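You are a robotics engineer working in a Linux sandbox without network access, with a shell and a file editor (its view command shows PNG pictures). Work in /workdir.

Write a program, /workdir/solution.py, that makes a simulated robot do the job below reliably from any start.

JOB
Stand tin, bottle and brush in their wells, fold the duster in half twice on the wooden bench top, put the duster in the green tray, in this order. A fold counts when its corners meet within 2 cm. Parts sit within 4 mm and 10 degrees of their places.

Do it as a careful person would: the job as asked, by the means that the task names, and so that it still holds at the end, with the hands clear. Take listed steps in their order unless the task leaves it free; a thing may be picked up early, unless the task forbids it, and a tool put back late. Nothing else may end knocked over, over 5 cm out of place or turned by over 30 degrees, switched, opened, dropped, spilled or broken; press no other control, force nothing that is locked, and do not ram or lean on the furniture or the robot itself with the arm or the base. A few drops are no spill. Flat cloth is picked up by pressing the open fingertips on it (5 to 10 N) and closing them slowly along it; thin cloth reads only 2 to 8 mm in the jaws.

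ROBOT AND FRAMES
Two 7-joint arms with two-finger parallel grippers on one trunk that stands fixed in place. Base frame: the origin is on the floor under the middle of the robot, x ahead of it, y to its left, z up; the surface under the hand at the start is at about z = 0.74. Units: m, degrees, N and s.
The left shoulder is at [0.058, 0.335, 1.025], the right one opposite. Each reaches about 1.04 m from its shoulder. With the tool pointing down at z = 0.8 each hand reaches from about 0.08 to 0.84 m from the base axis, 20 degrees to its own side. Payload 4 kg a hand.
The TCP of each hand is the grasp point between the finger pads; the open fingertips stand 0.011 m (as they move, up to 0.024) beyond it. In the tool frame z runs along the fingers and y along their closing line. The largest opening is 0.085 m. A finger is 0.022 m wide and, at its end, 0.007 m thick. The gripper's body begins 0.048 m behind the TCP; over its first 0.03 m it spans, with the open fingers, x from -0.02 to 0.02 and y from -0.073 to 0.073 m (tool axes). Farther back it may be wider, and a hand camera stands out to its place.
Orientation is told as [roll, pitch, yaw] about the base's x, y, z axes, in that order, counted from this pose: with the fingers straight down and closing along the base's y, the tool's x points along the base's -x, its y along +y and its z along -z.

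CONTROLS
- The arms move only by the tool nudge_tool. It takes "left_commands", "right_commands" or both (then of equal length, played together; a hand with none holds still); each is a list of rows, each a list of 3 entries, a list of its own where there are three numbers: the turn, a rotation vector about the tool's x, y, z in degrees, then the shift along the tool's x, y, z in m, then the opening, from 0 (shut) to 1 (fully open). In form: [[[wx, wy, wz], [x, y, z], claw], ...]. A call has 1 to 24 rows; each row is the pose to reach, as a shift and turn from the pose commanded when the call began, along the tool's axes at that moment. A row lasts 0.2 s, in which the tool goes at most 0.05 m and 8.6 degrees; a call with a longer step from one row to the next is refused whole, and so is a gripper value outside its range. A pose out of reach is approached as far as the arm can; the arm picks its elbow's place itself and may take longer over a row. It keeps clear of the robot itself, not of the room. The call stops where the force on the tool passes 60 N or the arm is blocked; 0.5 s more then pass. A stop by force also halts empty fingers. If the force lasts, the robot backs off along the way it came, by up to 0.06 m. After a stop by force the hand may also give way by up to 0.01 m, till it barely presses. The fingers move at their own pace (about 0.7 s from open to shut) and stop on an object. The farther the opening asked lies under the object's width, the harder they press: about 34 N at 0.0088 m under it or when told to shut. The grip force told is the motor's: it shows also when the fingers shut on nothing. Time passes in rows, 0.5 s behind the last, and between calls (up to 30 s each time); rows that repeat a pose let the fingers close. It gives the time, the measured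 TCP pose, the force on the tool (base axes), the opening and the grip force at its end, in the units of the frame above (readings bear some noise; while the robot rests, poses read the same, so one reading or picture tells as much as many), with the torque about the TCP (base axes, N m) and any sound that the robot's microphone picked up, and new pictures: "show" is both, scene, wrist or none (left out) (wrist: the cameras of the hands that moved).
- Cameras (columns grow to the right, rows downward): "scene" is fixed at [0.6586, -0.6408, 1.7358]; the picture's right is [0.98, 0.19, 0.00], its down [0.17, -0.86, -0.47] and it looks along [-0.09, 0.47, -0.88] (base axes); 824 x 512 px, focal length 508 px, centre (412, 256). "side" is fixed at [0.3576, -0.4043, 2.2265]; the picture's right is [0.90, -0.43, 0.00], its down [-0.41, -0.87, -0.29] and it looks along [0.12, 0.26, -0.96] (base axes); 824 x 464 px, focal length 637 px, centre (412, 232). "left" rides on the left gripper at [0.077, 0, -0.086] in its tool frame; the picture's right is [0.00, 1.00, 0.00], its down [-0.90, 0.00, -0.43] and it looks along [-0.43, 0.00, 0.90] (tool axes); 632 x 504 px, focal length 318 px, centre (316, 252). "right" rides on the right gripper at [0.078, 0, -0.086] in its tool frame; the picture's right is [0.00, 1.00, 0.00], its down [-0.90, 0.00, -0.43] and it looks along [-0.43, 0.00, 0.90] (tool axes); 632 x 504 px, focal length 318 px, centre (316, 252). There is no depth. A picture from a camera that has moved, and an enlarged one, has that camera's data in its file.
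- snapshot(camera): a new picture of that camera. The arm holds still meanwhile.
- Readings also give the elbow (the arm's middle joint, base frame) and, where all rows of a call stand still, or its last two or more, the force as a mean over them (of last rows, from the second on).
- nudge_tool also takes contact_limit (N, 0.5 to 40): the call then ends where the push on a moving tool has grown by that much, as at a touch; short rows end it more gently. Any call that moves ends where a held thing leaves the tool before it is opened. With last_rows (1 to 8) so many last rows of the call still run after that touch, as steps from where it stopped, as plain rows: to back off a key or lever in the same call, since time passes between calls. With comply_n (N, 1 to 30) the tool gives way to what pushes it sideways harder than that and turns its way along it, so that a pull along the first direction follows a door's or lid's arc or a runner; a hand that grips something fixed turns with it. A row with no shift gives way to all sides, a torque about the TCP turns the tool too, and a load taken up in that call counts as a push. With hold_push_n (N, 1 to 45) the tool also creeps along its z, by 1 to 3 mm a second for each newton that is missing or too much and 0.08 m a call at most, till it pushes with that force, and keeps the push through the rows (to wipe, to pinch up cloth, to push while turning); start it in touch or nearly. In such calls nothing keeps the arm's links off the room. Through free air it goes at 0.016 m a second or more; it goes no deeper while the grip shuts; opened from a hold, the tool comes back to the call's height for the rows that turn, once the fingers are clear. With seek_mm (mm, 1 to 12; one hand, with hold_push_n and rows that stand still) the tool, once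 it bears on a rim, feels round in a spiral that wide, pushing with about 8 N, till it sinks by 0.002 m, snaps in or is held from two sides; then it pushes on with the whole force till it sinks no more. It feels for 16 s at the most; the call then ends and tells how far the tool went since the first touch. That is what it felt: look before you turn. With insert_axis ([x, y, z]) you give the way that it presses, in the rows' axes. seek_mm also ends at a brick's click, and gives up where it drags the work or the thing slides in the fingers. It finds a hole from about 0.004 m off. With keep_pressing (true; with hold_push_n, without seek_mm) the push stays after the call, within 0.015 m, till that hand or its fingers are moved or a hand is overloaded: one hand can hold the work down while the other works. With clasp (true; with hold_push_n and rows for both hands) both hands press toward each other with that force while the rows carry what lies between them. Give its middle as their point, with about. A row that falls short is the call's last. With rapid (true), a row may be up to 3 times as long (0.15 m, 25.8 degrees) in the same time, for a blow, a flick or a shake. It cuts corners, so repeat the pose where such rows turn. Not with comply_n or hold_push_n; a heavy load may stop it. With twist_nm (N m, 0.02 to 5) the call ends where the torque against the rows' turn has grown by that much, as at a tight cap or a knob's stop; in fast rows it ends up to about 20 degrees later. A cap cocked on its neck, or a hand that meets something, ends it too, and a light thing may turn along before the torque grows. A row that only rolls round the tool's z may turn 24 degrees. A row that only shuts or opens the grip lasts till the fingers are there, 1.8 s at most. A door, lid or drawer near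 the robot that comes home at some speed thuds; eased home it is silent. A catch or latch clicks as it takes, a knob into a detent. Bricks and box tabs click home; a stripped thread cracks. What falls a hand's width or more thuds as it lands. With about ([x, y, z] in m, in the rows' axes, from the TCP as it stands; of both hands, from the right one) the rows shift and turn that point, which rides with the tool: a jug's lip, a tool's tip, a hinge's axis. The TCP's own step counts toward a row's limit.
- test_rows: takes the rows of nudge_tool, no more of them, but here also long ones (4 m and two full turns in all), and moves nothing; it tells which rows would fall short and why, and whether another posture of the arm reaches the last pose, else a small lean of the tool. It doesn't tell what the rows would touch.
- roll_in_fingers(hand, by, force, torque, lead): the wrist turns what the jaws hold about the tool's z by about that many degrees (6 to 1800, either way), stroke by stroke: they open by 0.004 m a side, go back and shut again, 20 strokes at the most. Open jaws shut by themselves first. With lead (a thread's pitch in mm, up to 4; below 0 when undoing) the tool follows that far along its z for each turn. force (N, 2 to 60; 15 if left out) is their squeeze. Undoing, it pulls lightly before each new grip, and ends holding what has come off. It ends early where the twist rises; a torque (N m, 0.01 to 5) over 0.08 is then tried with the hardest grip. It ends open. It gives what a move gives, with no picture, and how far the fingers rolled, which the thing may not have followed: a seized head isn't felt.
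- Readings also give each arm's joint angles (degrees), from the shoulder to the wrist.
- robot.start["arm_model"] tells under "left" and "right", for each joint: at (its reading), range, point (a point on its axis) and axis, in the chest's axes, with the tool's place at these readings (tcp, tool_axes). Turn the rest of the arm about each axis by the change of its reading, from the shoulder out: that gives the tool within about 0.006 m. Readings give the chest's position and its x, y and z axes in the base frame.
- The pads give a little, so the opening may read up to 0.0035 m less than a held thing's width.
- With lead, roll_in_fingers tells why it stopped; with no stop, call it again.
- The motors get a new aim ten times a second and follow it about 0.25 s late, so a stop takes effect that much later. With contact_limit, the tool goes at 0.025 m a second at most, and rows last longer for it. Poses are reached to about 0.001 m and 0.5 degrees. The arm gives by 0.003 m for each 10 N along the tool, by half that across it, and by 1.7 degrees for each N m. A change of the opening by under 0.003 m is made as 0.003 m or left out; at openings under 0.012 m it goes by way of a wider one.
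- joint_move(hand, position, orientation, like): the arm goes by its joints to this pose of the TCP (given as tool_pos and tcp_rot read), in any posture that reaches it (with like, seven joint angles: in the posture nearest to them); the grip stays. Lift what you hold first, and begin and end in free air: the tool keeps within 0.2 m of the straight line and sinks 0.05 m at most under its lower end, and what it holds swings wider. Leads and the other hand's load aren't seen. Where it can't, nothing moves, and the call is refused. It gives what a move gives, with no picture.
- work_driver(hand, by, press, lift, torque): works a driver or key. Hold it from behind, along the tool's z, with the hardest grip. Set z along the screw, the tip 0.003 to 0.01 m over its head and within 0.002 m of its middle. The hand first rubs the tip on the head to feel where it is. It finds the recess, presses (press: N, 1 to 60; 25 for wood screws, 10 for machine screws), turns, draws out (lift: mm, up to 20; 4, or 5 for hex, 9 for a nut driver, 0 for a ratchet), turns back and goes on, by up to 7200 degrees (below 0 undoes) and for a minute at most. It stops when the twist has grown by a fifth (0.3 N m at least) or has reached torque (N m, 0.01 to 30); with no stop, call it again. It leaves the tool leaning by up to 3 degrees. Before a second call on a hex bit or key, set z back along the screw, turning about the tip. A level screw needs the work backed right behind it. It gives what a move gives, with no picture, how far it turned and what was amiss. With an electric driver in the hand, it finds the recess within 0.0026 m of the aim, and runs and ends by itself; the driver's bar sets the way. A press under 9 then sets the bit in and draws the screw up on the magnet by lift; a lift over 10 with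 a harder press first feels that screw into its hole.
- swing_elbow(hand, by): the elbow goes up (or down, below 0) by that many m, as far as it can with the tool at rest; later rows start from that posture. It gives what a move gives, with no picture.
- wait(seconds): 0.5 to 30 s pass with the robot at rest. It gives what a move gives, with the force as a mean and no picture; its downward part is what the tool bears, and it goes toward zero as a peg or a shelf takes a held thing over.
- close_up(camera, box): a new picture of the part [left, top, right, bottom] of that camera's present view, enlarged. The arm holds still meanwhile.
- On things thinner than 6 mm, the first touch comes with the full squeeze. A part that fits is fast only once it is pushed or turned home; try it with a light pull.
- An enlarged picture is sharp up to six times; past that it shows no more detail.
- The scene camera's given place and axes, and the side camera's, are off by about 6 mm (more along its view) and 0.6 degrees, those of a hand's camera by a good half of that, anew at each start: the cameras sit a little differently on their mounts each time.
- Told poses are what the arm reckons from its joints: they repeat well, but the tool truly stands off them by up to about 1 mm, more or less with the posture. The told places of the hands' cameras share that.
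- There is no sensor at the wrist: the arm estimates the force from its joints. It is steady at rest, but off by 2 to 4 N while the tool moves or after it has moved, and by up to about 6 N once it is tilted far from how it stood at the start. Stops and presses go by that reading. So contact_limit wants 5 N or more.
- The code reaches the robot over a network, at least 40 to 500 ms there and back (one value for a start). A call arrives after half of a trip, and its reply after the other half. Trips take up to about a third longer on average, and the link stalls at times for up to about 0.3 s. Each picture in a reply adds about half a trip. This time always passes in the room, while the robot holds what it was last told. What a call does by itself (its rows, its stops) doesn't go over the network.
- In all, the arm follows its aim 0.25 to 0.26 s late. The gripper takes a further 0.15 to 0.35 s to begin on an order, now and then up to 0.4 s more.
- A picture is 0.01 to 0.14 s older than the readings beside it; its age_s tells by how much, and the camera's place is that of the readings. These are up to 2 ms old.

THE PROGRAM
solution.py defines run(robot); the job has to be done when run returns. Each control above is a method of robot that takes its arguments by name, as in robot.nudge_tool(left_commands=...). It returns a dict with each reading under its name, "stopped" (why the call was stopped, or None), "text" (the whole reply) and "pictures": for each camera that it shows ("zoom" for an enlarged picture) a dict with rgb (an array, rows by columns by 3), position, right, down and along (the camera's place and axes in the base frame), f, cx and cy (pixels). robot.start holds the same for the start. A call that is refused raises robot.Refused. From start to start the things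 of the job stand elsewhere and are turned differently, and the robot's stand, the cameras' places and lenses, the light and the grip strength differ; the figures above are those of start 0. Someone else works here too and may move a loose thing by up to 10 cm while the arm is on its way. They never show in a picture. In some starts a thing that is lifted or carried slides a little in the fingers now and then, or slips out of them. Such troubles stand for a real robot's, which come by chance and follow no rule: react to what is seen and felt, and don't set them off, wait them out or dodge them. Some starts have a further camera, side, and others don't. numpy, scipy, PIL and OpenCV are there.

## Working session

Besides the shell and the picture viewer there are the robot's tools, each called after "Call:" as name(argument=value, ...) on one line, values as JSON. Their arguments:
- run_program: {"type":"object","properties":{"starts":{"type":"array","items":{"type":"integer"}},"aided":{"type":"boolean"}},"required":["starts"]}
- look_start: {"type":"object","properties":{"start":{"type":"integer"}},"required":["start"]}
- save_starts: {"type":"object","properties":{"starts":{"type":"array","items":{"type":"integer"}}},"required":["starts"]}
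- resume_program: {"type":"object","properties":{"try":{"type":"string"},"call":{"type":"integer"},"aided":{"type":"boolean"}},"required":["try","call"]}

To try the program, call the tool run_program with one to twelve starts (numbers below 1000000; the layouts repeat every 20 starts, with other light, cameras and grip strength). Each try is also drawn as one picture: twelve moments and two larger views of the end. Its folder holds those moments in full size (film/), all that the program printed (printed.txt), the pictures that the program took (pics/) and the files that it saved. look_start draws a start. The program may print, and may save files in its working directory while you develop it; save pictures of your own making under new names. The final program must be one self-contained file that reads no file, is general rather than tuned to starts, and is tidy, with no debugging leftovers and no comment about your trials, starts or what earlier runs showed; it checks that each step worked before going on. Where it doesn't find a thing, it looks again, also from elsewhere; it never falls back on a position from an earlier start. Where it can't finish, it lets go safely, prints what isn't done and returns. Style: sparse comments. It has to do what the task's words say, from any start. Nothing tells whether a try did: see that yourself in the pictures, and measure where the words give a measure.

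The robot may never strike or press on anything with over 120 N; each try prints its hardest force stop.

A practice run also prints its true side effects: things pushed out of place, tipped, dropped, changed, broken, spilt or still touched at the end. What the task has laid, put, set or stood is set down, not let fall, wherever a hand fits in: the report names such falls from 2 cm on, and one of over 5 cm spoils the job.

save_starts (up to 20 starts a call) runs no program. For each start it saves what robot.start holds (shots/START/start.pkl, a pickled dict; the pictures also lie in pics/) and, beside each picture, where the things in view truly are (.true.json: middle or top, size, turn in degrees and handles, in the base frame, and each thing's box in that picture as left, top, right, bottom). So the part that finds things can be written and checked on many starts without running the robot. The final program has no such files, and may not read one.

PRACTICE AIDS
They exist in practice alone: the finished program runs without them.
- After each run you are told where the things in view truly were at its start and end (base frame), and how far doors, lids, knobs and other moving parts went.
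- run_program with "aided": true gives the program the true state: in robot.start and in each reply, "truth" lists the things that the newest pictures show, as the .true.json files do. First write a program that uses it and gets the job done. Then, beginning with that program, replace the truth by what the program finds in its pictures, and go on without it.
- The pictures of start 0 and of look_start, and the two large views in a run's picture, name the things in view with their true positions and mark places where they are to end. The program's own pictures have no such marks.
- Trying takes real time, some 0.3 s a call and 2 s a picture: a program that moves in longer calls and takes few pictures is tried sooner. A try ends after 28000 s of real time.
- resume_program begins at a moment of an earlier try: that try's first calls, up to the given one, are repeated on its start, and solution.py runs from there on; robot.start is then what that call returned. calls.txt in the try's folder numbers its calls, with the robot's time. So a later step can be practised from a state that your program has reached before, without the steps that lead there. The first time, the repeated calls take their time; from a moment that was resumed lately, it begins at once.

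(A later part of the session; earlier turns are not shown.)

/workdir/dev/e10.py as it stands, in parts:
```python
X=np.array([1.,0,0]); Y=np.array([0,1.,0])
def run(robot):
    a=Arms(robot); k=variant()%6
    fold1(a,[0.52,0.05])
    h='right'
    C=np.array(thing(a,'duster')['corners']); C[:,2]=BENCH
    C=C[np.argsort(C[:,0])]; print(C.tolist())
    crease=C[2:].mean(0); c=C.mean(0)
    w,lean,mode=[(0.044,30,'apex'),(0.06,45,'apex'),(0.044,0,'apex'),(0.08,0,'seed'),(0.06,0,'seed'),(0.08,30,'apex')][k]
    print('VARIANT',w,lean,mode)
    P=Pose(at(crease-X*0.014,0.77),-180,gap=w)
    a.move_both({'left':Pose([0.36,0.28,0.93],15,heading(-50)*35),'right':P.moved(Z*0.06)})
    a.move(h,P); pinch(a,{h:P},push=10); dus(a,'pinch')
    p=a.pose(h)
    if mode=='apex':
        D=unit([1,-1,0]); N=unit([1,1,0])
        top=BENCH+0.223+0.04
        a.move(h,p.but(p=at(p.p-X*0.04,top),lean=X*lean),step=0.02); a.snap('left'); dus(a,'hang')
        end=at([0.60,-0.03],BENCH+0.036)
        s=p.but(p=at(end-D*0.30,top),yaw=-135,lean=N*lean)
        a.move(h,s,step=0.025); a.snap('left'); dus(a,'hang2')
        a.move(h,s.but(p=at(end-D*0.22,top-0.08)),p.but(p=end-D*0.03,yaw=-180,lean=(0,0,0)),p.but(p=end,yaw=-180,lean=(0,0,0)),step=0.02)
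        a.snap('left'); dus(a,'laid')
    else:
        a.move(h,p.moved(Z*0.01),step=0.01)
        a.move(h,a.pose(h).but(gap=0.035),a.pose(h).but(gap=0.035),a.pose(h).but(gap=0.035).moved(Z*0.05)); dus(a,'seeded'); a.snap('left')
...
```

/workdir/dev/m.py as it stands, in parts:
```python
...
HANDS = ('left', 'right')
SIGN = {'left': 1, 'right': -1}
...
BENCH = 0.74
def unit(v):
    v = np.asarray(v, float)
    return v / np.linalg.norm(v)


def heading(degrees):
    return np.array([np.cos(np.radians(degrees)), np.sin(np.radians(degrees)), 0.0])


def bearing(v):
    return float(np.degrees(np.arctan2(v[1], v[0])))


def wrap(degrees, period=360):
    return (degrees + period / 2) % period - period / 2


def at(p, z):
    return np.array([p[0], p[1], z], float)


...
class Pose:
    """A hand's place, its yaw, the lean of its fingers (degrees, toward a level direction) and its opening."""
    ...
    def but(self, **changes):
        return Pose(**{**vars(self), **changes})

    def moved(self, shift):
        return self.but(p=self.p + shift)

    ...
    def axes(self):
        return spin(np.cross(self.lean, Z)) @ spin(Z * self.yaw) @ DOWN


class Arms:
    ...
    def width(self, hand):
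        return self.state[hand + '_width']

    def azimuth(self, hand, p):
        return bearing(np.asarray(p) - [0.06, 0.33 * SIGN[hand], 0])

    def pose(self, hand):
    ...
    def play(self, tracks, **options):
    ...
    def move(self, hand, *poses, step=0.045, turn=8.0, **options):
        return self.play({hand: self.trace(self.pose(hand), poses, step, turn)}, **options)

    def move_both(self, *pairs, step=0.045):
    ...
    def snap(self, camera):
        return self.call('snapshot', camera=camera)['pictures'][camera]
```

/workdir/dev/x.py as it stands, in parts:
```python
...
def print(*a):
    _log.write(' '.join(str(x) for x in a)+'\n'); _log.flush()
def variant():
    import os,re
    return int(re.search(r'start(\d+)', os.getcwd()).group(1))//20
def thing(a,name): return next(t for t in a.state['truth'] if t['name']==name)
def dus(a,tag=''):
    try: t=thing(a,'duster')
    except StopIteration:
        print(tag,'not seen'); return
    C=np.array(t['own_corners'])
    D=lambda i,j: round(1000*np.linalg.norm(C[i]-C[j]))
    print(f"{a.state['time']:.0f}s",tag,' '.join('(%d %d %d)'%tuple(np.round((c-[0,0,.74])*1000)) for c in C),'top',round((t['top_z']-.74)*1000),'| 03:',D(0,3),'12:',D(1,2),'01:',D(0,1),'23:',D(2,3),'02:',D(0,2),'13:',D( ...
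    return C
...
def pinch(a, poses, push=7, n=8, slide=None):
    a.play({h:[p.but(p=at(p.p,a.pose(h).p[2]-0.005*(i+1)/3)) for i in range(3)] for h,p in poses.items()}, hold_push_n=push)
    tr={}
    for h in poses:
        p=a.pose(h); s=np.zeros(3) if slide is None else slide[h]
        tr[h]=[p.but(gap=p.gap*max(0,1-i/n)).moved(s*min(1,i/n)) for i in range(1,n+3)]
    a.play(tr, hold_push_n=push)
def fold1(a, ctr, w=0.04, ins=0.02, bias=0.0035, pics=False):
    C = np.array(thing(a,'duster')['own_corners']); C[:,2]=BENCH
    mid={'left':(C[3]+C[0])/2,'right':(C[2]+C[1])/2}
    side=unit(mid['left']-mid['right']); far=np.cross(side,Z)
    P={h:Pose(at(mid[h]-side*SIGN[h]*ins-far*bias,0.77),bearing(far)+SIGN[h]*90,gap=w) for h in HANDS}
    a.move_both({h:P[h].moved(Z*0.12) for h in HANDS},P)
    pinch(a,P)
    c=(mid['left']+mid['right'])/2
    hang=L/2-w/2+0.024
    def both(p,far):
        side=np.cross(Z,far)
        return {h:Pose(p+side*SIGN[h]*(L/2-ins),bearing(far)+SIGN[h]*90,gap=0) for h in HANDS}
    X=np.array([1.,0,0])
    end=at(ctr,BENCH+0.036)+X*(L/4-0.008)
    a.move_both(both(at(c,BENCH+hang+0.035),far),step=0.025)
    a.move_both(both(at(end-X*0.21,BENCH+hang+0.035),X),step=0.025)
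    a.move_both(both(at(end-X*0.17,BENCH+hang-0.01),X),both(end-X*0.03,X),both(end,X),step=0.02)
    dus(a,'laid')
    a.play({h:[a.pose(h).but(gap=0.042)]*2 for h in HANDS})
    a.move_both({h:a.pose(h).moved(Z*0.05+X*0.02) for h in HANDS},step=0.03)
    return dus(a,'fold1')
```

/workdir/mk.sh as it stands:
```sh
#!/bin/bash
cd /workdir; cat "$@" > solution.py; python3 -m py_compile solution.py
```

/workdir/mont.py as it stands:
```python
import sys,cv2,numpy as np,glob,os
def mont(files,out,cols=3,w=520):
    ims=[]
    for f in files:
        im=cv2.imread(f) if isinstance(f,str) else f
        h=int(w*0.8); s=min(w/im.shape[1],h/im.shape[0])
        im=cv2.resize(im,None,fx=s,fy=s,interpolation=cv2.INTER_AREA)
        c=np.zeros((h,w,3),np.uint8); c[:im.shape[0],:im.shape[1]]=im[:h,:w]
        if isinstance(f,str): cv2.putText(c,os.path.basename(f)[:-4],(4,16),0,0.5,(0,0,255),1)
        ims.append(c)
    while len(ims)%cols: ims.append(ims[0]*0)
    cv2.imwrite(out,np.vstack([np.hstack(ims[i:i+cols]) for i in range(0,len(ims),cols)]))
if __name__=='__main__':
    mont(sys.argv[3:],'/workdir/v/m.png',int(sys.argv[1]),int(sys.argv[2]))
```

```bash
cd /workdir; for s in 12 32 52 72 92 112; do echo == $s; grep -v '^\[\[' runs/012_start$s/log.txt; done; python3 mont.py 5 330 $(for s in 12 32 52 72 92 112; do ls runs/012_start$s/pics/*.png | grep -v /000_ | (f=$(cat); n=$(echo "$f" | wc -l); echo "$f"; [ $n -lt 5 ] && echo "$f" | tail -1); done)
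```

```text
== 12
STOP stopped in row 5 (right hand): the held thing left the tool; the commanded pose is now the measured one
22s laid (468 232 1) (402 -11 1) (612 128 1) (466 230 1) top 60 | 03: 3 12: 252 01: 252 23: 178 02: 178 13: 249 w 0.0024 0.0
25s fold1 (468 233 1) (402 -11 1) (613 128 1) (465 232 1) top 56 | 03: 3 12: 253 01: 253 23: 181 02: 179 13: 251 w 0.0423 0.042
VARIANT 0.044 30 apex
38s pinch (474 240 1) (402 -11 1) (613 120 4) (471 232 1) top 54 | 03: 9 12: 248 01: 261 23: 181 02: 184 13: 253 w 0.0852 0.0072
41s hang (502 253 1) (573 77 1) (582 115 240) (484 173 1) top 259 | 03: 82 12: 242 01: 190 23: 265 02: 287 13: 131 w 0.0852 0.0024
44s hang2 (481 263 1) (470 133 16) (426 238 248) (431 186 1) top 267 | 03: 92 12: 258 01: 131 23: 252 02: 254 13: 67 w 0.0852 0.0024
49s laid (445 245 1) (501 112 1) (657 -19 1) (434 147 1) top 50 | 03: 99 12: 204 01: 144 23: 278 02: 339 13: 76 w 0.0852 0.0024
52s end (445 245 1) (501 112 1) (659 -17 1) (434 147 1) top 49 | 03: 99 12: 204 01: 144 23: 278 02: 338 13: 76 w 0.0852 0.0849
== 32
23s laid (446 212 2) (449 -107 1) (459 -111 1) (456 206 1) top 27 | 03: 12 12: 11 01: 319 23: 317 02: 323 13: 313 w 0.0023 0.0023
26s fold1 (447 212 2) (449 -107 1) (459 -111 1) (456 206 1) top 17 | 03: 11 12: 11 01: 319 23: 317 02: 323 13: 313 w 0.0425 0.0425
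VARIANT 0.06 45 apex
41s pinch (475 208 2) (478 -102 1) (487 -104 1) (482 202 1) top 28 | 03: 9 12: 9 01: 310 23: 306 02: 312 13: 304 w 0.0851 0.0085
44s hang (571 50 41) (572 43 41) (584 49 40) (576 49 43) top 256 | 03: 5 12: 13 01: 7 23: 9 02: 13 13: 7 w 0.0851 0.004
47s hang2 (404 195 49) (410 192 49) (413 205 48) (408 199 51) top 264 | 03: 6 12: 13 01: 7 23: 8 02: 13 13: 8 w 0.0851 0.004
52s laid (505 126 6) (512 115 1) (521 127 3) (512 124 5) top 34 | 03: 7 12: 15 01: 14 23: 10 02: 16 13: 10 w 0.0851 0.004
55s end (505 125 6) (512 115 1) (521 127 3) (512 124 5) top 25 | 03: 7 12: 15 01: 13 23: 10 02: 16 13: 10 w 0.0851 0.0851
== 52
27s laid (451 215 1) (447 -104 1) (456 -106 1) (464 212 1) top 29 | 03: 13 12: 9 01: 319 23: 318 02: 321 13: 316 w 0.0023 0.0023
30s fold1 (451 215 1) (448 -104 1) (457 -106 1) (464 212 1) top 16 | 03: 13 12: 9 01: 319 23: 318 02: 321 13: 316 w 0.0424 0.0424
VARIANT 0.044 0 apex
45s pinch (472 212 1) (467 -103 1) (475 -105 1) (483 209 1) top 21 | 03: 11 12: 8 01: 315 23: 314 02: 317 13: 312 w 0.0853 0.0052
48s hang (502 72 49) (497 37 49) (515 34 39) (515 44 42) top 246 | 03: 32 12: 21 01: 35 23: 10 02: 41 13: 21 w 0.0853 0.0036
51s hang2 (353 148 56) (372 127 57) (388 134 48) (380 141 51) top 254 | 03: 28 12: 20 01: 28 23: 11 02: 39 13: 17 w 0.0853 0.0031
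56s laid (434 66 6) (436 47 4) (449 74 1) (439 65 4) top 35 | 03: 5 12: 30 01: 19 23: 14 02: 18 13: 18 w 0.0853 0.0031
60s end (434 66 5) (436 47 4) (449 74 1) (439 65 4) top 35 | 03: 5 12: 30 01: 19 23: 14 02: 17 13: 18 w 0.0853 0.0848
== 72
22s laid (448 211 2) (449 -107 2) (457 -112 1) (455 206 1) top 26 | 03: 9 12: 9 01: 318 23: 318 02: 323 13: 313 w 0.0023 0.0023
25s fold1 (448 211 2) (449 -107 2) (457 -112 1) (455 206 1) top 15 | 03: 9 12: 9 01: 318 23: 318 02: 323 13: 313 w 0.0423 0.0423
VARIANT 0.08 0 seed
36s pinch (480 203 2) (480 -99 2) (489 -102 1) (485 197 1) top 32 | 03: 8 12: 10 01: 302 23: 299 02: 305 13: 296 w 0.0851 0.0037
39s seeded (481 203 3) (476 -105 2) (484 -109 1) (486 197 1) top 32 | 03: 8 12: 9 01: 308 23: 306 02: 312 13: 302 w 0.0851 0.0347
48s pinch2 (469 186 2) (470 -84 2) (479 -87 1) (475 184 1) top 42 | 03: 6 12: 10 01: 270 23: 271 02: 273 13: 268 w 0.0851 0.0037
50s hang (462 56 48) (472 24 45) (474 41 41) (475 45 43) top 213 | 03: 18 12: 18 01: 34 23: 5 02: 20 13: 21 w 0.0851 0.0037
58s laid (457 105 5) (455 84 1) (462 100 2) (464 103 4) top 47 | 03: 7 12: 17 01: 21 23: 4 02: 8 13: 21 w 0.0851 0.0032
61s end (457 103 6) (455 84 1) (462 100 2) (464 103 4) top 24 | 03: 7 12: 17 01: 20 23: 4 02: 7 13: 21 w 0.0851 0.0849
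== 92
23s laid (449 211 3) (449 -108 2) (457 -112 1) (452 206 1) top 25 | 03: 6 12: 9 01: 319 23: 318 02: 323 13: 314 w 0.0024 0.0024
26s fold1 (449 211 3) (448 -108 2) (457 -112 1) (452 206 1) top 15 | 03: 6 12: 10 01: 319 23: 318 02: 323 13: 314 w 0.0424 0.0424
VARIANT 0.06 0 seed
41s pinch (475 208 3) (478 -103 2) (486 -105 1) (478 203 1) top 25 | 03: 6 12: 8 01: 311 23: 308 02: 313 13: 306 w 0.0852 0.0068
45s seeded (473 211 3) (476 -106 2) (483 -109 1) (476 205 1) top 28 | 03: 7 12: 8 01: 317 23: 314 02: 320 13: 311 w 0.0852 0.0348
59s pinch2 (471 204 3) (475 -100 2) (482 -104 1) (474 201 1) top 29 | 03: 5 12: 8 01: 304 23: 305 02: 308 13: 301 w 0.0852 0.0048
62s hang (474 47 31) (491 28 31) (489 35 24) (488 47 25) top 202 | 03: 15 12: 10 01: 25 23: 12 02: 20 13: 20 w 0.0852 0.004
69s laid (448 111 3) (462 85 1) (458 101 1) (460 112 3) top 31 | 03: 12 12: 16 01: 30 23: 11 02: 14 13: 27 w 0.0852 0.0044
72s end (448 109 4) (462 85 1) (458 102 1) (460 113 3) top 32 | 03: 13 12: 17 01: 28 23: 11 02: 13 13: 28 w 0.0852 0.0852
== 112
25s laid (446 210 2) (449 -108 1) (459 -113 1) (454 205 1) top 27 | 03: 9 12: 11 01: 318 23: 318 02: 323 13: 313 w 0.0025 0.0025
28s fold1 (446 210 2) (449 -108 1) (459 -113 1) (454 205 1) top 16 | 03: 9 12: 11 01: 318 23: 318 02: 323 13: 313 w 0.0425 0.0425
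VARIANT 0.08 30 apex
45s pinch (479 201 3) (486 -97 2) (492 -105 1) (484 195 1) top 32 | 03: 8 12: 10 01: 298 23: 300 02: 306 13: 292 w 0.0853 0.0045
49s hang (520 76 54) (530 40 53) (564 63 42) (509 62 58) top 259 | 03: 18 12: 42 01: 37 23: 57 02: 47 13: 31 w 0.0853 0.0035
52s hang2 (352 176 63) (375 160 62) (383 201 48) (355 156 67) top 268 | 03: 21 12: 44 01: 28 23: 56 02: 43 13: 21 w 0.0853 0.0035
58s laid (498 114 11) (468 81 1) (494 125 1) (454 81 3) top 39 | 03: 56 12: 51 01: 46 23: 59 02: 15 13: 14 w 0.0853 0.0035
62s end (495 112 11) (468 81 1) (493 125 1) (453 80 3) top 33 | 03: 53 12: 51 01: 42 23: 60 02: 17 13: 15 w 0.0853 0.0853
```

View /workdir/v/m.png

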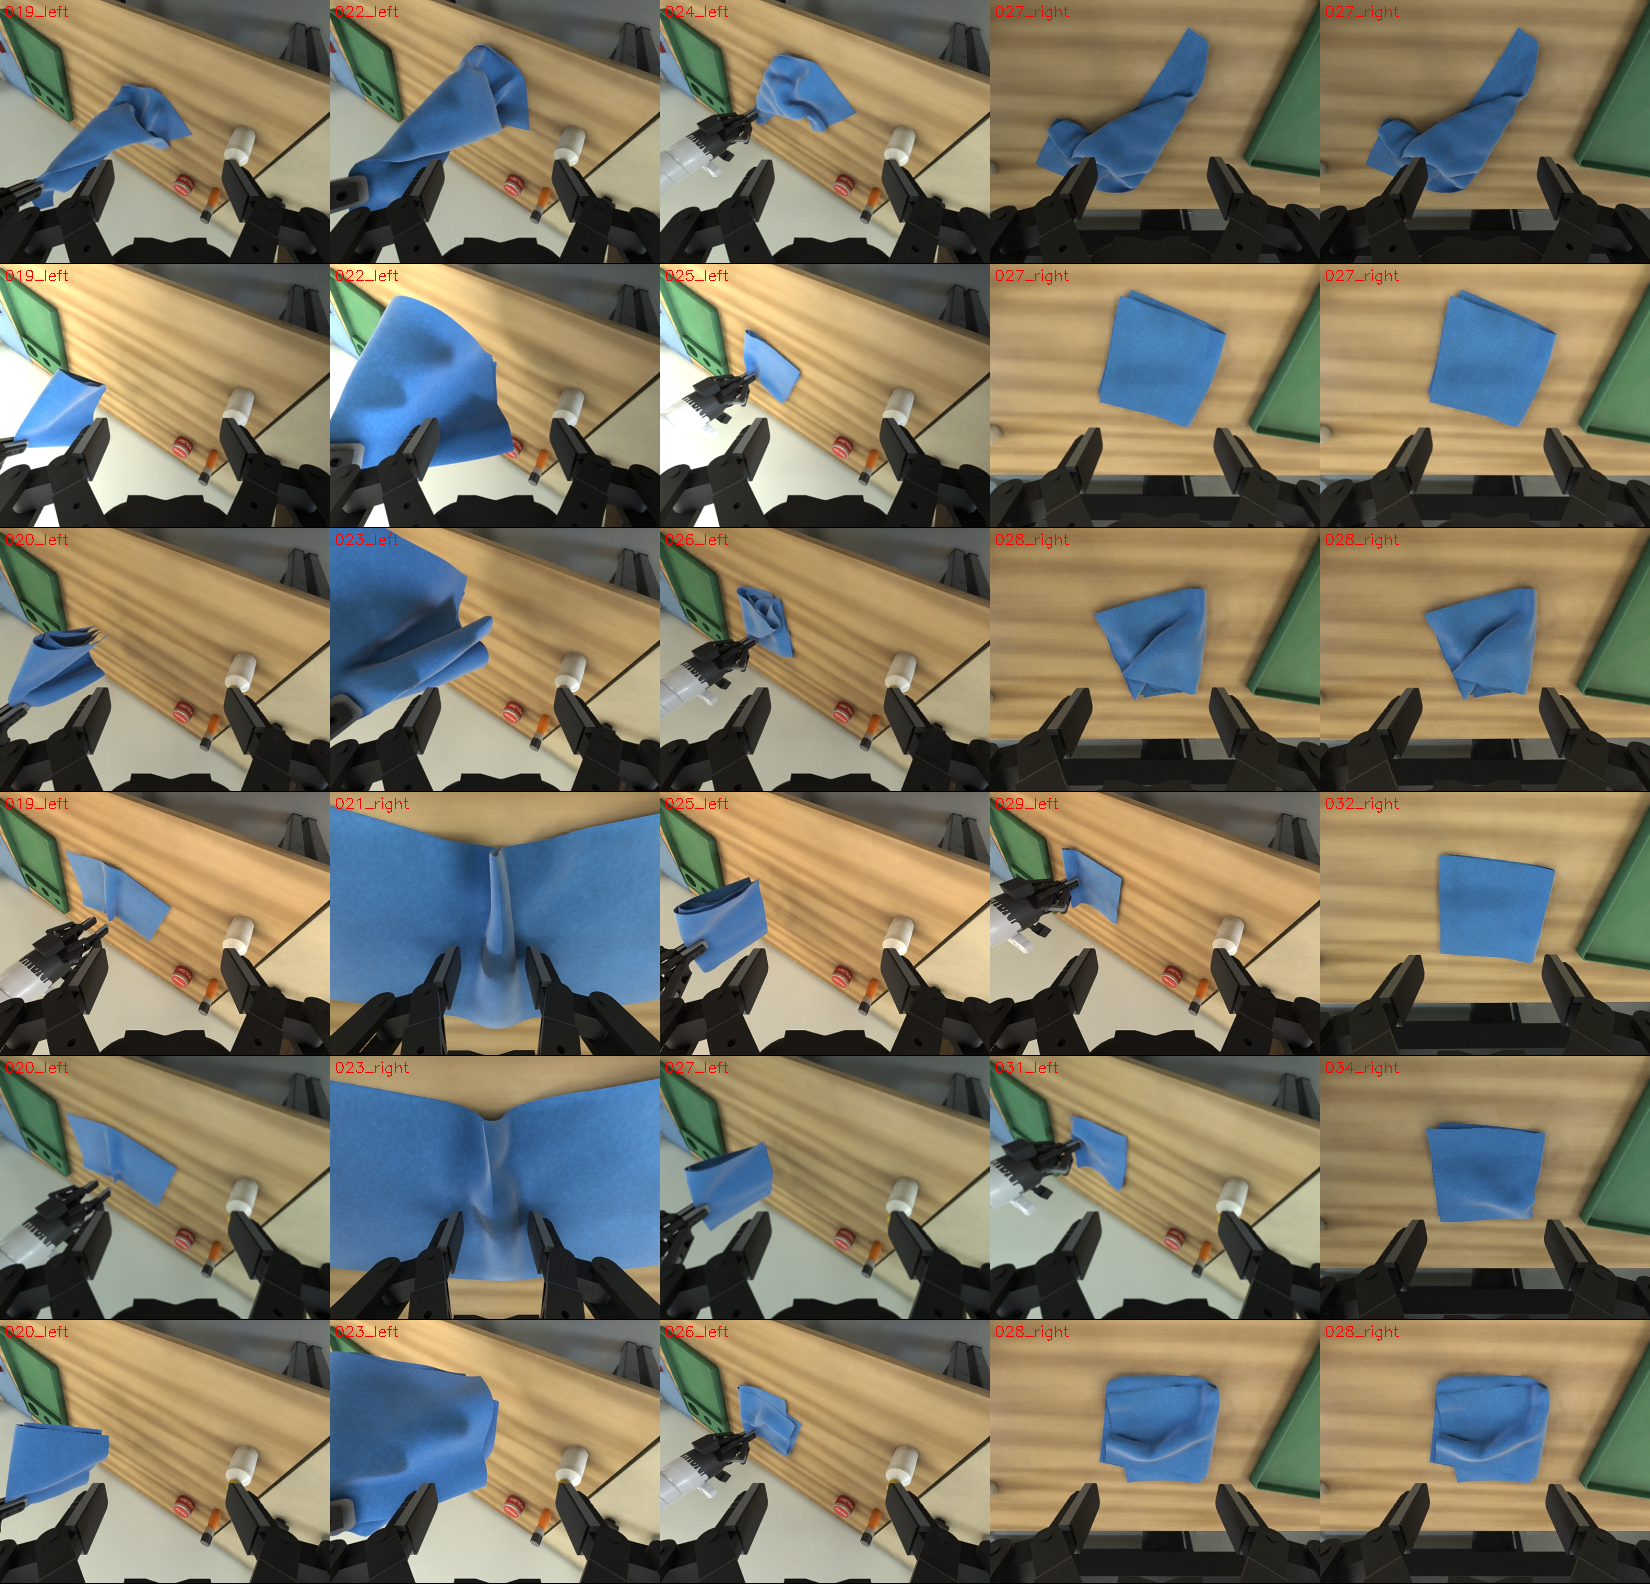

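```bash
cd /workdir && head -12 runs/012_start12/calls.txt; head -12 runs/012_start32/calls.txt; cat runs/012_start12/printed.txt | head; ls runs/012_start12/film; python3 mont.py 3 550 $(ls runs/012_start12/film/* | head -6)
```

```text
1 3.8 s nudge_tool
2 5.0 s nudge_tool
3 14.1 s nudge_tool
4 15.7 s nudge_tool
5 18.1 s nudge_tool
6 21.9 s nudge_tool
7 23.5 s nudge_tool
8 24.7 s nudge_tool
9 28.1 s nudge_tool
10 29.1 s nudge_tool
11 30.3 s nudge_tool
12 38.1 s nudge_tool
1 3.8 s nudge_tool
2 5.0 s nudge_tool
3 15.1 s nudge_tool
4 17.1 s nudge_tool
5 19.4 s nudge_tool
6 23.3 s nudge_tool
7 24.9 s nudge_tool
8 25.9 s nudge_tool
9 29.3 s nudge_tool
10 30.3 s nudge_tool
11 31.6 s nudge_tool
12 40.8 s nudge_tool
00_0s.png
01_5s.png
02_5s.png
03_14s.png
04_22s.png
05_28s.png
06_28s.png
07_38s.png
08_44s.png
09_49s.png
10_49s.png
11_52s.png
```

View /workdir/v/m.png

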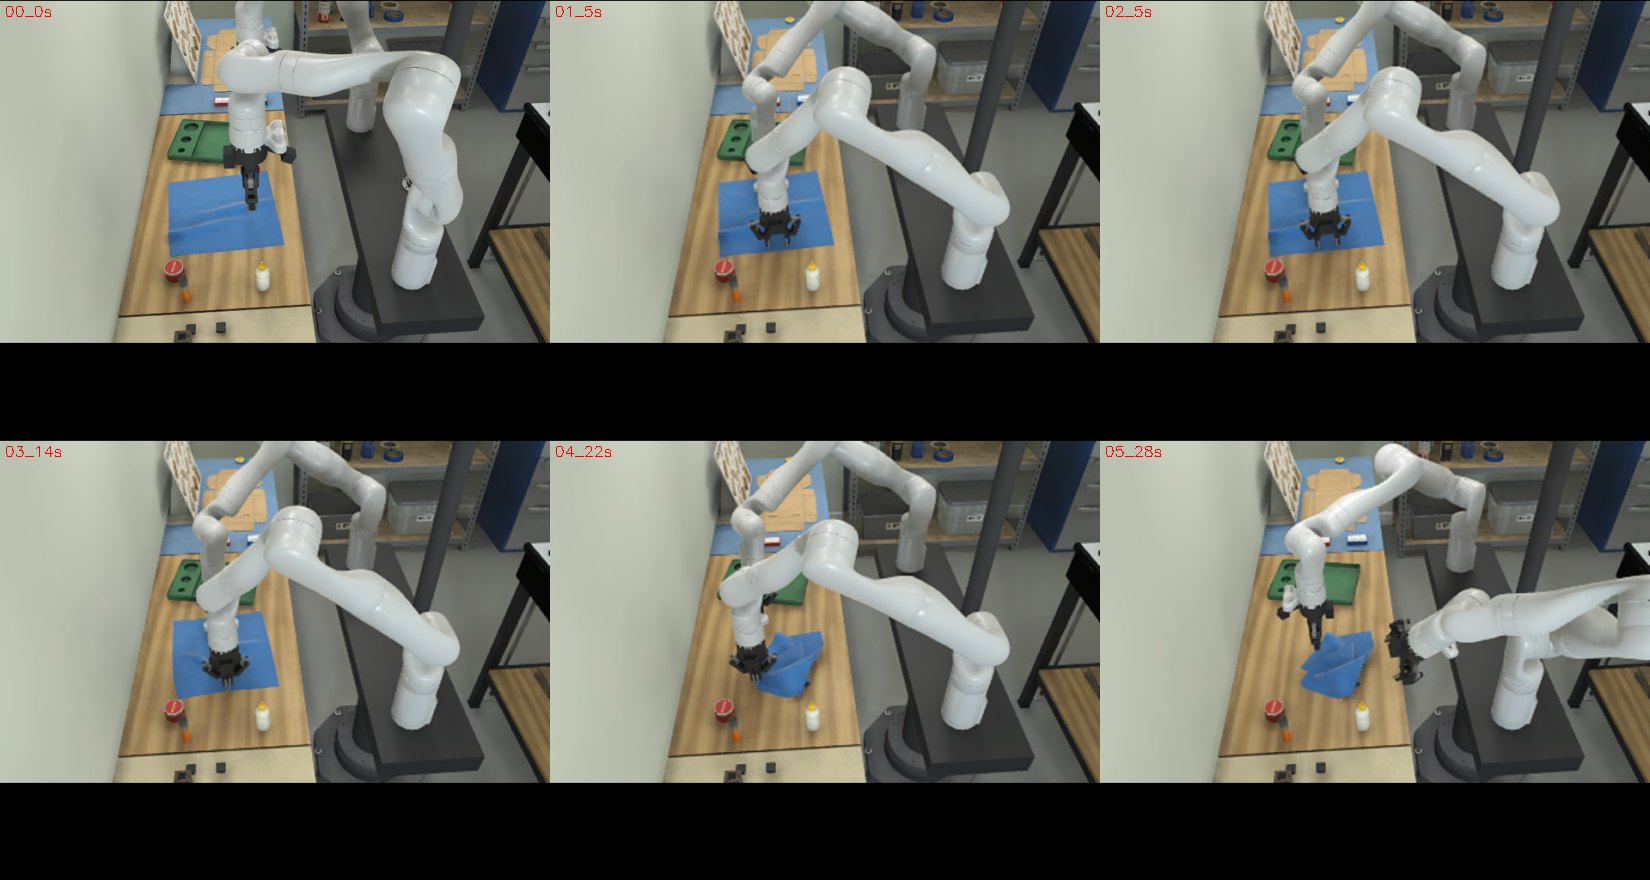

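```bash
cd /workdir && tail -1 runs/012_start32/log.txt && python3 - <<'EOF'
s=open('dev/x.py').read()
s=s.replace("    a.move_both(both(at(c,BENCH+hang+0.035),far),step=0.025)\n","""    F=lambda t: print(t,a.state['left_wrist_force'],a.state['right_wrist_force'],a.width('left'),a.width('right'),round(np.linalg.norm(a.pose('left').p-a.pose('right').p),4))
    F('pinched')
    a.move_both({h:a.pose(h).moved(Z*0.04) for h in HANDS},step=0.02); F('up')
    a.move_both(both(at(c,BENCH+0.11),far),step=0.02); F('spread')
    a.move_both(both(at(c,BENCH+hang+0.035),far),step=0.025); F('top')
""")
s+='''
X=np.array([1.,0,0]); Y=np.array([0,1.,0])
def fold2(a,w=0.06,lean=45,ins=0.014,push=10,bias=0.0,endyaw=-180):
    h='right'
    C=np.array(thing(a,'duster')['corners']); C[:,2]=BENCH
    C=C[np.argsort(C[:,0])]
    crease=C[2:].mean(0)
    P=Pose(at(crease-X*ins+Y*bias,0.77),-180,gap=w)
    a.move_both({'left':Pose([0.33,0.30,0.93],15,heading(-50)*35),'right':P.moved(Z*0.06)})
    a.move(h,P); pinch(a,{h:P},push=push); dus(a,'pinch')
    p=a.pose(h)
    D=unit([1,-1,0]); N=unit([1,1,0])
    top=BENCH+0.223+0.04
    a.move(h,p.but(p=at(p.p-X*0.04,top),lean=X*lean),step=0.02); dus(a,'hang')
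    end=at([0.60,-0.01],BENCH+0.036)
    s=p.but(p=at(end-D*0.30,top),yaw=-135,lean=N*lean)
    a.move(h,s,step=0.025)
    a.move(h,s.but(p=at(end-D*0.22,top-0.08)),p.but(p=end-D*0.03,yaw=endyaw,lean=(0,0,0)),p.but(p=end,yaw=endyaw,lean=(0,0,0)),step=0.02)
    p=a.pose(h).but(gap=0.042)
    a.move(h,p,p,p.moved(Z*0.05-Y*0.02),Pose([0.55,0.03,0.90],-180),step=0.035)
    a.snap('right'); return dus(a,'fold2')
def fit_yaw(a,h,p,yaw,period=180):
    mid=a.azimuth(h,p)+SIGN[h]*180
    return mid+wrap(yaw-mid,period)
'''
open('dev/x.py','w').write(s)
EOF
cat > dev/e11.py <<'EOF'
def run(robot):
    a=Arms(robot); k=variant()%6
    tray=thing(a,'green tray')
    fold1(a,[0.52,0.05],bias=0.008)
    O=fold2(a)
    h='right'
    mode,w,tilt=[('C',0.04,5),('A',0.04,5),('C',0.05,5),('A',0.05,5),('C',0.03,8),('C',0.04,25)][k]
    print('VARIANT',mode,w,tilt)
    C=np.array(thing(a,'duster')['corners']); print(C.tolist()); C[:,2]=BENCH
    o=at(O.mean(0),BENCH); apex=C[np.argmax(np.linalg.norm(C-o,axis=1))]
    dia=bearing(o-apex)
    if mode=='A':
        inward=heading(dia); edge=apex; length=0.223
    else:
        other=min(C,key=lambda c:abs(wrap(bearing(c-apex+1e-9)-dia-45))+1000*(np.linalg.norm(c-apex)<0.05))
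        inward=heading(bearing(other-apex)-90); edge=(apex+other)/2; length=0.158
    yaw=fit_yaw(a,h,edge,bearing(inward)+90)
    P=Pose(edge+inward*(w/2-0.006),yaw,inward*tilt,w)
    P=P.moved(-P.axes[:,2]*0.024+Z*(0.014+w/2*np.sin(np.radians(tilt))*(tilt>10)))
    a.move(h,P.moved(Z*0.05),P); a.snap('right')
    a.move(h,*[P.moved(-Z*0.003*i) for i in (1,2,3)],hold_push_n=7)
    p=a.pose(h); n=10
    a.play({h:[p.but(gap=w*max(0,1-i/n)).moved(inward*w/2*min(1,i/n)) for i in range(1,n+4)]},hold_push_n=7)
    dus(a,'regrasp'); a.snap('right')
    p=a.pose(h); top=BENCH+length+0.06
    p=p.but(p=at(p.p+inward*length*0.6,top),lean=(0,0,0))
    a.move(h,p,step=0.02); dus(a,'hang'); a.snap('left')
    tx=heading(tray['yaw']); ctr=at(np.array(tray['centre'])-tx*0.04,0.744)
    if mode=='A': back=heading(tray['yaw']+135)
    else: back=min([heading(tray['yaw']+90),heading(tray['yaw']-90)],key=lambda v:-v@inward)
    p=p.but(yaw=p.yaw+wrap(bearing(back)-bearing(inward)))
    end=ctr-back*(length/2-w*0.6)+Z*0.04
    a.move(h,p.but(p=at(end+back*(length+0.04),top)),step=0.025)
    a.move(h,p.but(p=at(end+back*(length-0.01),top-0.06)),p.but(p=end+back*0.02),p.but(p=end),step=0.02)
    dus(a,'laid'); a.snap('right')
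    p=a.pose(h).but(gap=0.03)
    a.move(h,p,p,p.moved(Z*0.06),Pose(at(ctr+X*0.03,0.92),-180),step=0.035)
    a.snap('right'); dus(a,'end'); print(thing(a,'duster')['corners'],ctr)
EOF
./mk.sh dev/m.py dev/x.py dev/e11.py
```

```text
[[0.462, -0.025, 0.754], [0.611, -0.062, 0.751], [0.663, 0.063, 0.741], [0.505, 0.125, 0.746]] 0.27
```

Call:
run_program(starts=[12,32,52,72,92,112], aided=true)

```text
start 12: the program ran to its end; ended at 75 s after 31 calls; force stops 0; side effects: none; picture: runs/013_start12/film.png
truly, at the start (base frame, m): green tray middle [0.578, -0.259, 0.752], turned -11.0 degrees; polish tin middle [0.668, 0.288, 0.758], turned -98.0 degrees; oil bottle middle [0.441, 0.335, 0.789], turned 40.0 degrees; track brush middle [0.632, 0.363, 0.783], turned 88.0 degrees; duster middle [0.549, 0.067, 0.742], its own corners [[0.375, 0.207, 0.741], [0.407, -0.104, 0.741], [0.724, -0.07, 0.742], [0.689, 0.227, 0.741]], 98% lying open; wooden bench top top [0.562, -0.025, 0.74], turned 90.0 degrees; green tray top [0.539, -0.251, 0.744], turned -11.0 degrees; guide block middle [0.545, 0.455, 0.751], turned -90.0 degrees; guide block middle [0.615, 0.455, 0.751], turned -90.0 degrees; sash stile middle [0.615, 0.53, 0.8], turned -180.0 degrees; sash roller middle [0.52, 0.54, 0.758], turned -90.0 degrees; sash stile middle [0.615, 0.615, 0.8], turned -180.0 degrees; dust seal middle [0.44, 0.625, 0.752], turned -90.0 degrees; sash roller middle [0.52, 0.625, 0.758], turned -90.0 degrees
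truly, at the end (base frame, m): green tray middle [0.578, -0.259, 0.752], turned -11.0 degrees; polish tin middle [0.668, 0.288, 0.758], turned -98.0 degrees; oil bottle middle [0.441, 0.335, 0.789], turned 40.0 degrees; track brush middle [0.632, 0.363, 0.783], turned 88.0 degrees; duster middle [0.554, -0.246, 0.751], its own corners [[0.487, -0.168, 0.748], [0.536, -0.224, 0.745], [0.557, -0.157, 0.787], [0.519, -0.142, 0.782]], 30% lying open; wooden bench top top [0.562, -0.025, 0.74], turned 90.0 degrees; green tray top [0.539, -0.251, 0.744], turned -11.0 degrees; rivet carton middle [0.56, -0.51, 0.748], turned 0.0 degrees; guide block middle [0.545, 0.455, 0.751], turned -90.0 degrees; roller carton middle [0.425, -0.51, 0.75], turned 0.0 degrees; guide block middle [0.615, 0.455, 0.751], turned -90.0 degrees; sash stile middle [0.615, 0.53, 0.8], turned -180.0 degrees; brown card box inner wall middle [0.515, -0.621, 0.741], turned to -0.0 degrees (shut 90.0, open 0.0); sash roller middle [0.52, 0.625, 0.758], turned -90.0 degrees; brown card box wall top middle [0.515, -0.65, 0.741], turned to -0.0 degrees (shut 90.0, open 0.0); sash stile middle [0.615, 0.615, 0.8], turned -180.0 degrees
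truly, parts that move: brown card box inner wall turns from 90 (shut) to 0 (open) degrees: -0 at the start, -0 to -0 on the way, -0 at the end; brown card box front wall turns from 90 (shut) to 0 (open) degrees: -0 at the start, -0 to -0 on the way, -0 at the end; brown card box left front ear turns from 90 (shut) to 0 (open) degrees: -0 at the start, -0 to -0 on the way, -0 at the end; brown card box wall top turns from 90 (shut) to 0 (open) degrees: -0 at the start, -0 to -0 on the way, -0 at the end

start 32: the program ran to its end; ended at 78 s after 31 calls; force stops 0; side effects: none; picture: runs/013_start32/film.png
truly, at the start (base frame, m): green tray middle [0.578, -0.258, 0.752], turned -11.0 degrees; polish tin middle [0.668, 0.288, 0.758], turned -98.0 degrees; oil bottle middle [0.441, 0.335, 0.789], turned 40.0 degrees; track brush middle [0.632, 0.363, 0.783], turned 88.0 degrees; duster middle [0.549, 0.067, 0.742], its own corners [[0.375, 0.207, 0.741], [0.407, -0.104, 0.741], [0.724, -0.069, 0.742], [0.689, 0.227, 0.741]], 98% lying open; wooden bench top top [0.562, -0.025, 0.74], turned 90.0 degrees; green tray top [0.539, -0.251, 0.744], turned -11.0 degrees; guide block middle [0.545, 0.455, 0.751], turned -90.0 degrees; guide block middle [0.615, 0.455, 0.751], turned -90.0 degrees; sash stile middle [0.615, 0.53, 0.8], turned -180.0 degrees; rivet carton middle [0.56, -0.51, 0.748], turned 0.0 degrees; roller carton middle [0.425, -0.51, 0.75], turned 0.0 degrees; sash roller middle [0.52, 0.54, 0.758], turned -90.0 degrees
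truly, at the end (base frame, m): green tray middle [0.578, -0.258, 0.752], turned -11.0 degrees; polish tin middle [0.668, 0.288, 0.758], turned -98.0 degrees; oil bottle middle [0.441, 0.335, 0.789], turned 40.0 degrees; track brush middle [0.632, 0.363, 0.783], turned 88.0 degrees; duster middle [0.535, -0.265, 0.75], its own corners [[0.503, -0.178, 0.748], [0.457, -0.217, 0.745], [0.47, -0.162, 0.749], [0.493, -0.154, 0.75]], 30% lying open; wooden bench top top [0.562, -0.025, 0.74], turned 90.0 degrees; green tray top [0.539, -0.251, 0.744], turned -11.0 degrees; rivet carton middle [0.56, -0.51, 0.748], turned 0.0 degrees; guide block middle [0.545, 0.455, 0.751], turned -90.0 degrees; roller carton middle [0.425, -0.51, 0.75], turned 0.0 degrees; sash roller middle [0.52, 0.54, 0.758], turned -90.0 degrees; guide block middle [0.615, 0.455, 0.751], turned -90.0 degrees; dust seal middle [0.44, 0.625, 0.752], turned -90.0 degrees; sash stile middle [0.615, 0.53, 0.8], turned -180.0 degrees; sash roller middle [0.52, 0.625, 0.758], turned -90.0 degrees; brown card box inner wall middle [0.515, -0.621, 0.741], turned to -0.0 degrees (shut 90.0, open 0.0)
truly, parts that move: brown card box inner wall turns from 90 (shut) to 0 (open) degrees: -0 at the start, -0 to -0 on the way, -0 at the end; brown card box wall top turns from 90 (shut) to 0 (open) degrees: -0 at the start, -0 to -0 on the way, -0 at the end; brown card box left front ear turns from 90 (shut) to 0 (open) degrees: -0 at the start, -0 to -0 on the way, -0 at the end; brown card box front wall turns from 90 (shut) to 0 (open) degrees: -0 at the start, -0 to -0 on the way, -0 at the end

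start 52: the program ran to its end; ended at 74 s after 31 calls; force stops 0; side effects: none; picture: runs/013_start52/film.png
truly, at the start (base frame, m): green tray middle [0.578, -0.258, 0.752], turned -11.0 degrees; polish tin middle [0.668, 0.288, 0.758], turned -98.0 degrees; oil bottle middle [0.441, 0.335, 0.789], turned 40.0 degrees; track brush middle [0.632, 0.363, 0.783], turned 88.0 degrees; duster middle [0.549, 0.067, 0.742], its own corners [[0.375, 0.207, 0.741], [0.407, -0.104, 0.741], [0.724, -0.069, 0.742], [0.689, 0.227, 0.741]], 98% lying open; wooden bench top top [0.562, -0.025, 0.74], turned 90.0 degrees; green tray top [0.539, -0.251, 0.744], turned -11.0 degrees; guide block middle [0.545, 0.455, 0.751], turned -90.0 degrees; guide block middle [0.615, 0.455, 0.751], turned -90.0 degrees; sash stile middle [0.615, 0.53, 0.8], turned -180.0 degrees; sash roller middle [0.52, 0.54, 0.758], turned -90.0 degrees; sash stile middle [0.615, 0.615, 0.8], turned -180.0 degrees
truly, at the end (base frame, m): green tray middle [0.578, -0.258, 0.752], turned -11.0 degrees; polish tin middle [0.668, 0.288, 0.758], turned -98.0 degrees; oil bottle middle [0.441, 0.335, 0.789], turned 40.0 degrees; track brush middle [0.632, 0.363, 0.783], turned 88.0 degrees; duster middle [0.53, -0.258, 0.758], its own corners [[0.462, -0.206, 0.762], [0.511, -0.204, 0.745], [0.548, -0.152, 0.766], [0.472, -0.298, 0.747]], 24% lying open; wooden bench top top [0.562, -0.025, 0.74], turned 90.0 degrees; green tray top [0.539, -0.251, 0.744], turned -11.0 degrees; rivet carton middle [0.56, -0.51, 0.748], turned 0.0 degrees; guide block middle [0.545, 0.455, 0.751], turned -90.0 degrees; roller carton middle [0.425, -0.51, 0.75], turned 0.0 degrees; sash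 roller middle [0.52, 0.54, 0.758], turned -90.0 degrees; guide block middle [0.615, 0.455, 0.751], turned -90.0 degrees; dust seal middle [0.44, 0.625, 0.752], turned -90.0 degrees; sash stile middle [0.615, 0.53, 0.8], turned -180.0 degrees; sash roller middle [0.52, 0.625, 0.758], turned -90.0 degrees; sash stile middle [0.615, 0.615, 0.8], turned -180.0 degrees

start 72: the program ran to its end; ended at 70 s after 31 calls; force stops 0; side effects: none; picture: runs/013_start72/film.png
truly, at the start (base frame, m): green tray middle [0.578, -0.259, 0.752], turned -11.0 degrees; polish tin middle [0.668, 0.288, 0.758], turned -98.0 degrees; oil bottle middle [0.441, 0.335, 0.789], turned 40.0 degrees; track brush middle [0.632, 0.363, 0.783], turned 88.0 degrees; duster middle [0.549, 0.067, 0.742], its own corners [[0.375, 0.207, 0.741], [0.407, -0.104, 0.741], [0.724, -0.07, 0.742], [0.689, 0.227, 0.741]], 98% lying open; wooden bench top top [0.562, -0.025, 0.74], turned 90.0 degrees; green tray top [0.539, -0.251, 0.744], turned -11.0 degrees; guide block middle [0.545, 0.455, 0.751], turned -90.0 degrees; guide block middle [0.615, 0.455, 0.751], turned -90.0 degrees; sash stile middle [0.615, 0.53, 0.8], turned -180.0 degrees; sash roller middle [0.52, 0.54, 0.758], turned -90.0 degrees
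truly, at the end (base frame, m): green tray middle [0.578, -0.259, 0.752], turned -11.0 degrees; polish tin middle [0.668, 0.288, 0.758], turned -98.0 degrees; oil bottle middle [0.441, 0.335, 0.789], turned 40.0 degrees; track brush middle [0.632, 0.363, 0.783], turned 88.0 degrees; duster middle [0.548, -0.264, 0.749], its own corners [[0.473, -0.198, 0.748], [0.504, -0.204, 0.745], [0.505, -0.151, 0.749], [0.457, -0.179, 0.749]], 32% lying open; wooden bench top top [0.562, -0.025, 0.74], turned 90.0 degrees; green tray top [0.539, -0.251, 0.744], turned -11.0 degrees; rivet carton middle [0.56, -0.51, 0.748], turned 0.0 degrees; guide block middle [0.545, 0.455, 0.751], turned -90.0 degrees; roller carton middle [0.425, -0.51, 0.75], turned 0.0 degrees; sash roller middle [0.52, 0.54, 0.758], turned -90.0 degrees; guide block middle [0.615, 0.455, 0.751], turned -90.0 degrees; dust seal middle [0.44, 0.625, 0.752], turned -90.0 degrees; sash stile middle [0.615, 0.53, 0.8], turned -180.0 degrees; brown card box inner wall middle [0.515, -0.621, 0.741], turned to -0.0 degrees (shut 90.0, open 0.0); sash roller middle [0.52, 0.625, 0.758], turned -90.0 degrees
truly, parts that move: brown card box inner wall turns from 90 (shut) to 0 (open) degrees: -0 at the start, -0 to -0 on the way, -0 at the end; brown card box wall top turns from 90 (shut) to 0 (open) degrees: -0 at the start, -0 to -0 on the way, -0 at the end; brown card box left front ear turns from 90 (shut) to 0 (open) degrees: -0 at the start, -0 to -0 on the way, -0 at the end; brown card box front wall turns from 90 (shut) to 0 (open) degrees: -0 at the start, -0 to -0 on the way, -0 at the end

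start 92: the program ran to its end; ended at 76 s after 31 calls; force stops 0; side effects: none; picture: runs/013_start92/film.png
truly, at the start (base frame, m): green tray middle [0.578, -0.258, 0.752], turned -11.0 degrees; polish tin middle [0.668, 0.288, 0.758], turned -98.0 degrees; oil bottle middle [0.441, 0.335, 0.789], turned 40.0 degrees; track brush middle [0.632, 0.363, 0.783], turned 88.0 degrees; duster middle [0.549, 0.067, 0.742], its own corners [[0.375, 0.207, 0.741], [0.407, -0.104, 0.741], [0.724, -0.069, 0.742], [0.689, 0.227, 0.741]], 98% lying open; wooden bench top top [0.562, -0.025, 0.74], turned 90.0 degrees; green tray top [0.539, -0.251, 0.744], turned -11.0 degrees; guide block middle [0.545, 0.455, 0.751], turned -90.0 degrees; guide block middle [0.615, 0.455, 0.751], turned -90.0 degrees; rivet carton middle [0.56, -0.51, 0.748], turned 0.0 degrees; roller carton middle [0.425, -0.51, 0.75], turned 0.0 degrees; sash stile middle [0.615, 0.53, 0.8], turned -180.0 degrees; sash roller middle [0.52, 0.54, 0.758], turned -90.0 degrees
truly, at the end (base frame, m): green tray middle [0.578, -0.258, 0.752], turned -11.0 degrees; polish tin middle [0.668, 0.288, 0.758], turned -98.0 degrees; oil bottle middle [0.441, 0.335, 0.789], turned 40.0 degrees; track brush middle [0.632, 0.363, 0.783], turned 88.0 degrees; duster middle [0.57, -0.197, 0.758], its own corners [[0.526, -0.15, 0.745], [0.593, -0.22, 0.745], [0.65, -0.069, 0.747], [0.517, -0.06, 0.741]], 36% lying open; wooden bench top top [0.562, -0.025, 0.74], turned 90.0 degrees; green tray top [0.539, -0.251, 0.744], turned -11.0 degrees; rivet carton middle [0.56, -0.51, 0.748], turned 0.0 degrees; guide block middle [0.545, 0.455, 0.751], turned -90.0 degrees; roller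 carton middle [0.425, -0.51, 0.75], turned 0.0 degrees; sash roller middle [0.52, 0.54, 0.758], turned -90.0 degrees; guide block middle [0.615, 0.455, 0.751], turned -90.0 degrees; dust seal middle [0.44, 0.625, 0.752], turned -90.0 degrees; sash stile middle [0.615, 0.53, 0.8], turned -180.0 degrees; brown card box inner wall middle [0.515, -0.621, 0.741], turned to -0.0 degrees (shut 90.0, open 0.0); sash roller middle [0.52, 0.625, 0.758], turned -90.0 degrees
truly, parts that move: brown card box inner wall turns from 90 (shut) to 0 (open) degrees: -0 at the start, -0 to -0 on the way, -0 at the end; brown card box wall top turns from 90 (shut) to 0 (open) degrees: -0 at the start, -0 to -0 on the way, -0 at the end; brown card box front wall turns from 90 (shut) to 0 (open) degrees: -0 at the start, -0 to -0 on the way, -0 at the end; brown card box left front ear turns from 90 (shut) to 0 (open) degrees: -0 at the start, -0 to -0 on the way, -0 at the end

start 112: the program ran to its end; ended at 94 s after 31 calls; force stops 0; side effects: none; picture: runs/013_start112/film.png
truly, at the start (base frame, m): green tray middle [0.578, -0.259, 0.752], turned -11.0 degrees; polish tin middle [0.668, 0.288, 0.758], turned -98.0 degrees; oil bottle middle [0.441, 0.335, 0.789], turned 40.0 degrees; track brush middle [0.632, 0.363, 0.783], turned 88.0 degrees; duster middle [0.549, 0.067, 0.742], its own corners [[0.375, 0.207, 0.741], [0.407, -0.104, 0.741], [0.724, -0.07, 0.742], [0.689, 0.227, 0.741]], 98% lying open; wooden bench top top [0.562, -0.025, 0.74], turned 90.0 degrees; green tray top [0.539, -0.251, 0.744], turned -11.0 degrees; guide block middle [0.545, 0.455, 0.751], turned -90.0 degrees; guide block middle [0.615, 0.455, 0.751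], turned -90.0 degrees; sash stile middle [0.615, 0.53, 0.8], turned -180.0 degrees; sash roller middle [0.52, 0.54, 0.758], turned -90.0 degrees; sash stile middle [0.615, 0.615, 0.8], turned -180.0 degrees
truly, at the end (base frame, m): green tray middle [0.578, -0.259, 0.752], turned -11.0 degrees; polish tin middle [0.668, 0.288, 0.758], turned -98.0 degrees; oil bottle middle [0.441, 0.335, 0.789], turned 40.0 degrees; track brush middle [0.632, 0.363, 0.783], turned 88.0 degrees; duster middle [0.549, -0.259, 0.756], its own corners [[0.477, -0.172, 0.745], [0.536, -0.2, 0.745], [0.574, -0.157, 0.76], [0.528, -0.148, 0.762]], 28% lying open; wooden bench top top [0.562, -0.025, 0.74], turned 90.0 degrees; green tray top [0.539, -0.251, 0.744], turned -11.0 degrees; rivet carton middle [0.56, -0.51, 0.748], turned 0.0 degrees; guide block middle [0.545, 0.455, 0.751], turned -90.0 degrees; roller carton middle [0.425, -0.51, 0.75], turned 0.0 degrees; sash roller middle [0.52, 0.54, 0.758], turned -90.0 degrees; guide block middle [0.615, 0.455, 0.751], turned -90.0 degrees; sash stile middle [0.615, 0.53, 0.8], turned -180.0 degrees; brown card box inner wall middle [0.515, -0.621, 0.741], turned to -0.0 degrees (shut 90.0, open 0.0); sash stile middle [0.615, 0.615, 0.8], turned -180.0 degrees
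truly, parts that move: brown card box inner wall turns from 90 (shut) to 0 (open) degrees: -0 at the start, -0 to -0 on the way, -0 at the end; brown card box wall top turns from 90 (shut) to 0 (open) degrees: -0 at the start, -0 to -0 on the way, -0 at the end; brown card box front wall turns from 90 (shut) to 0 (open) degrees: -0 at the start, -0 to -0 on the way, -0 at the end
```

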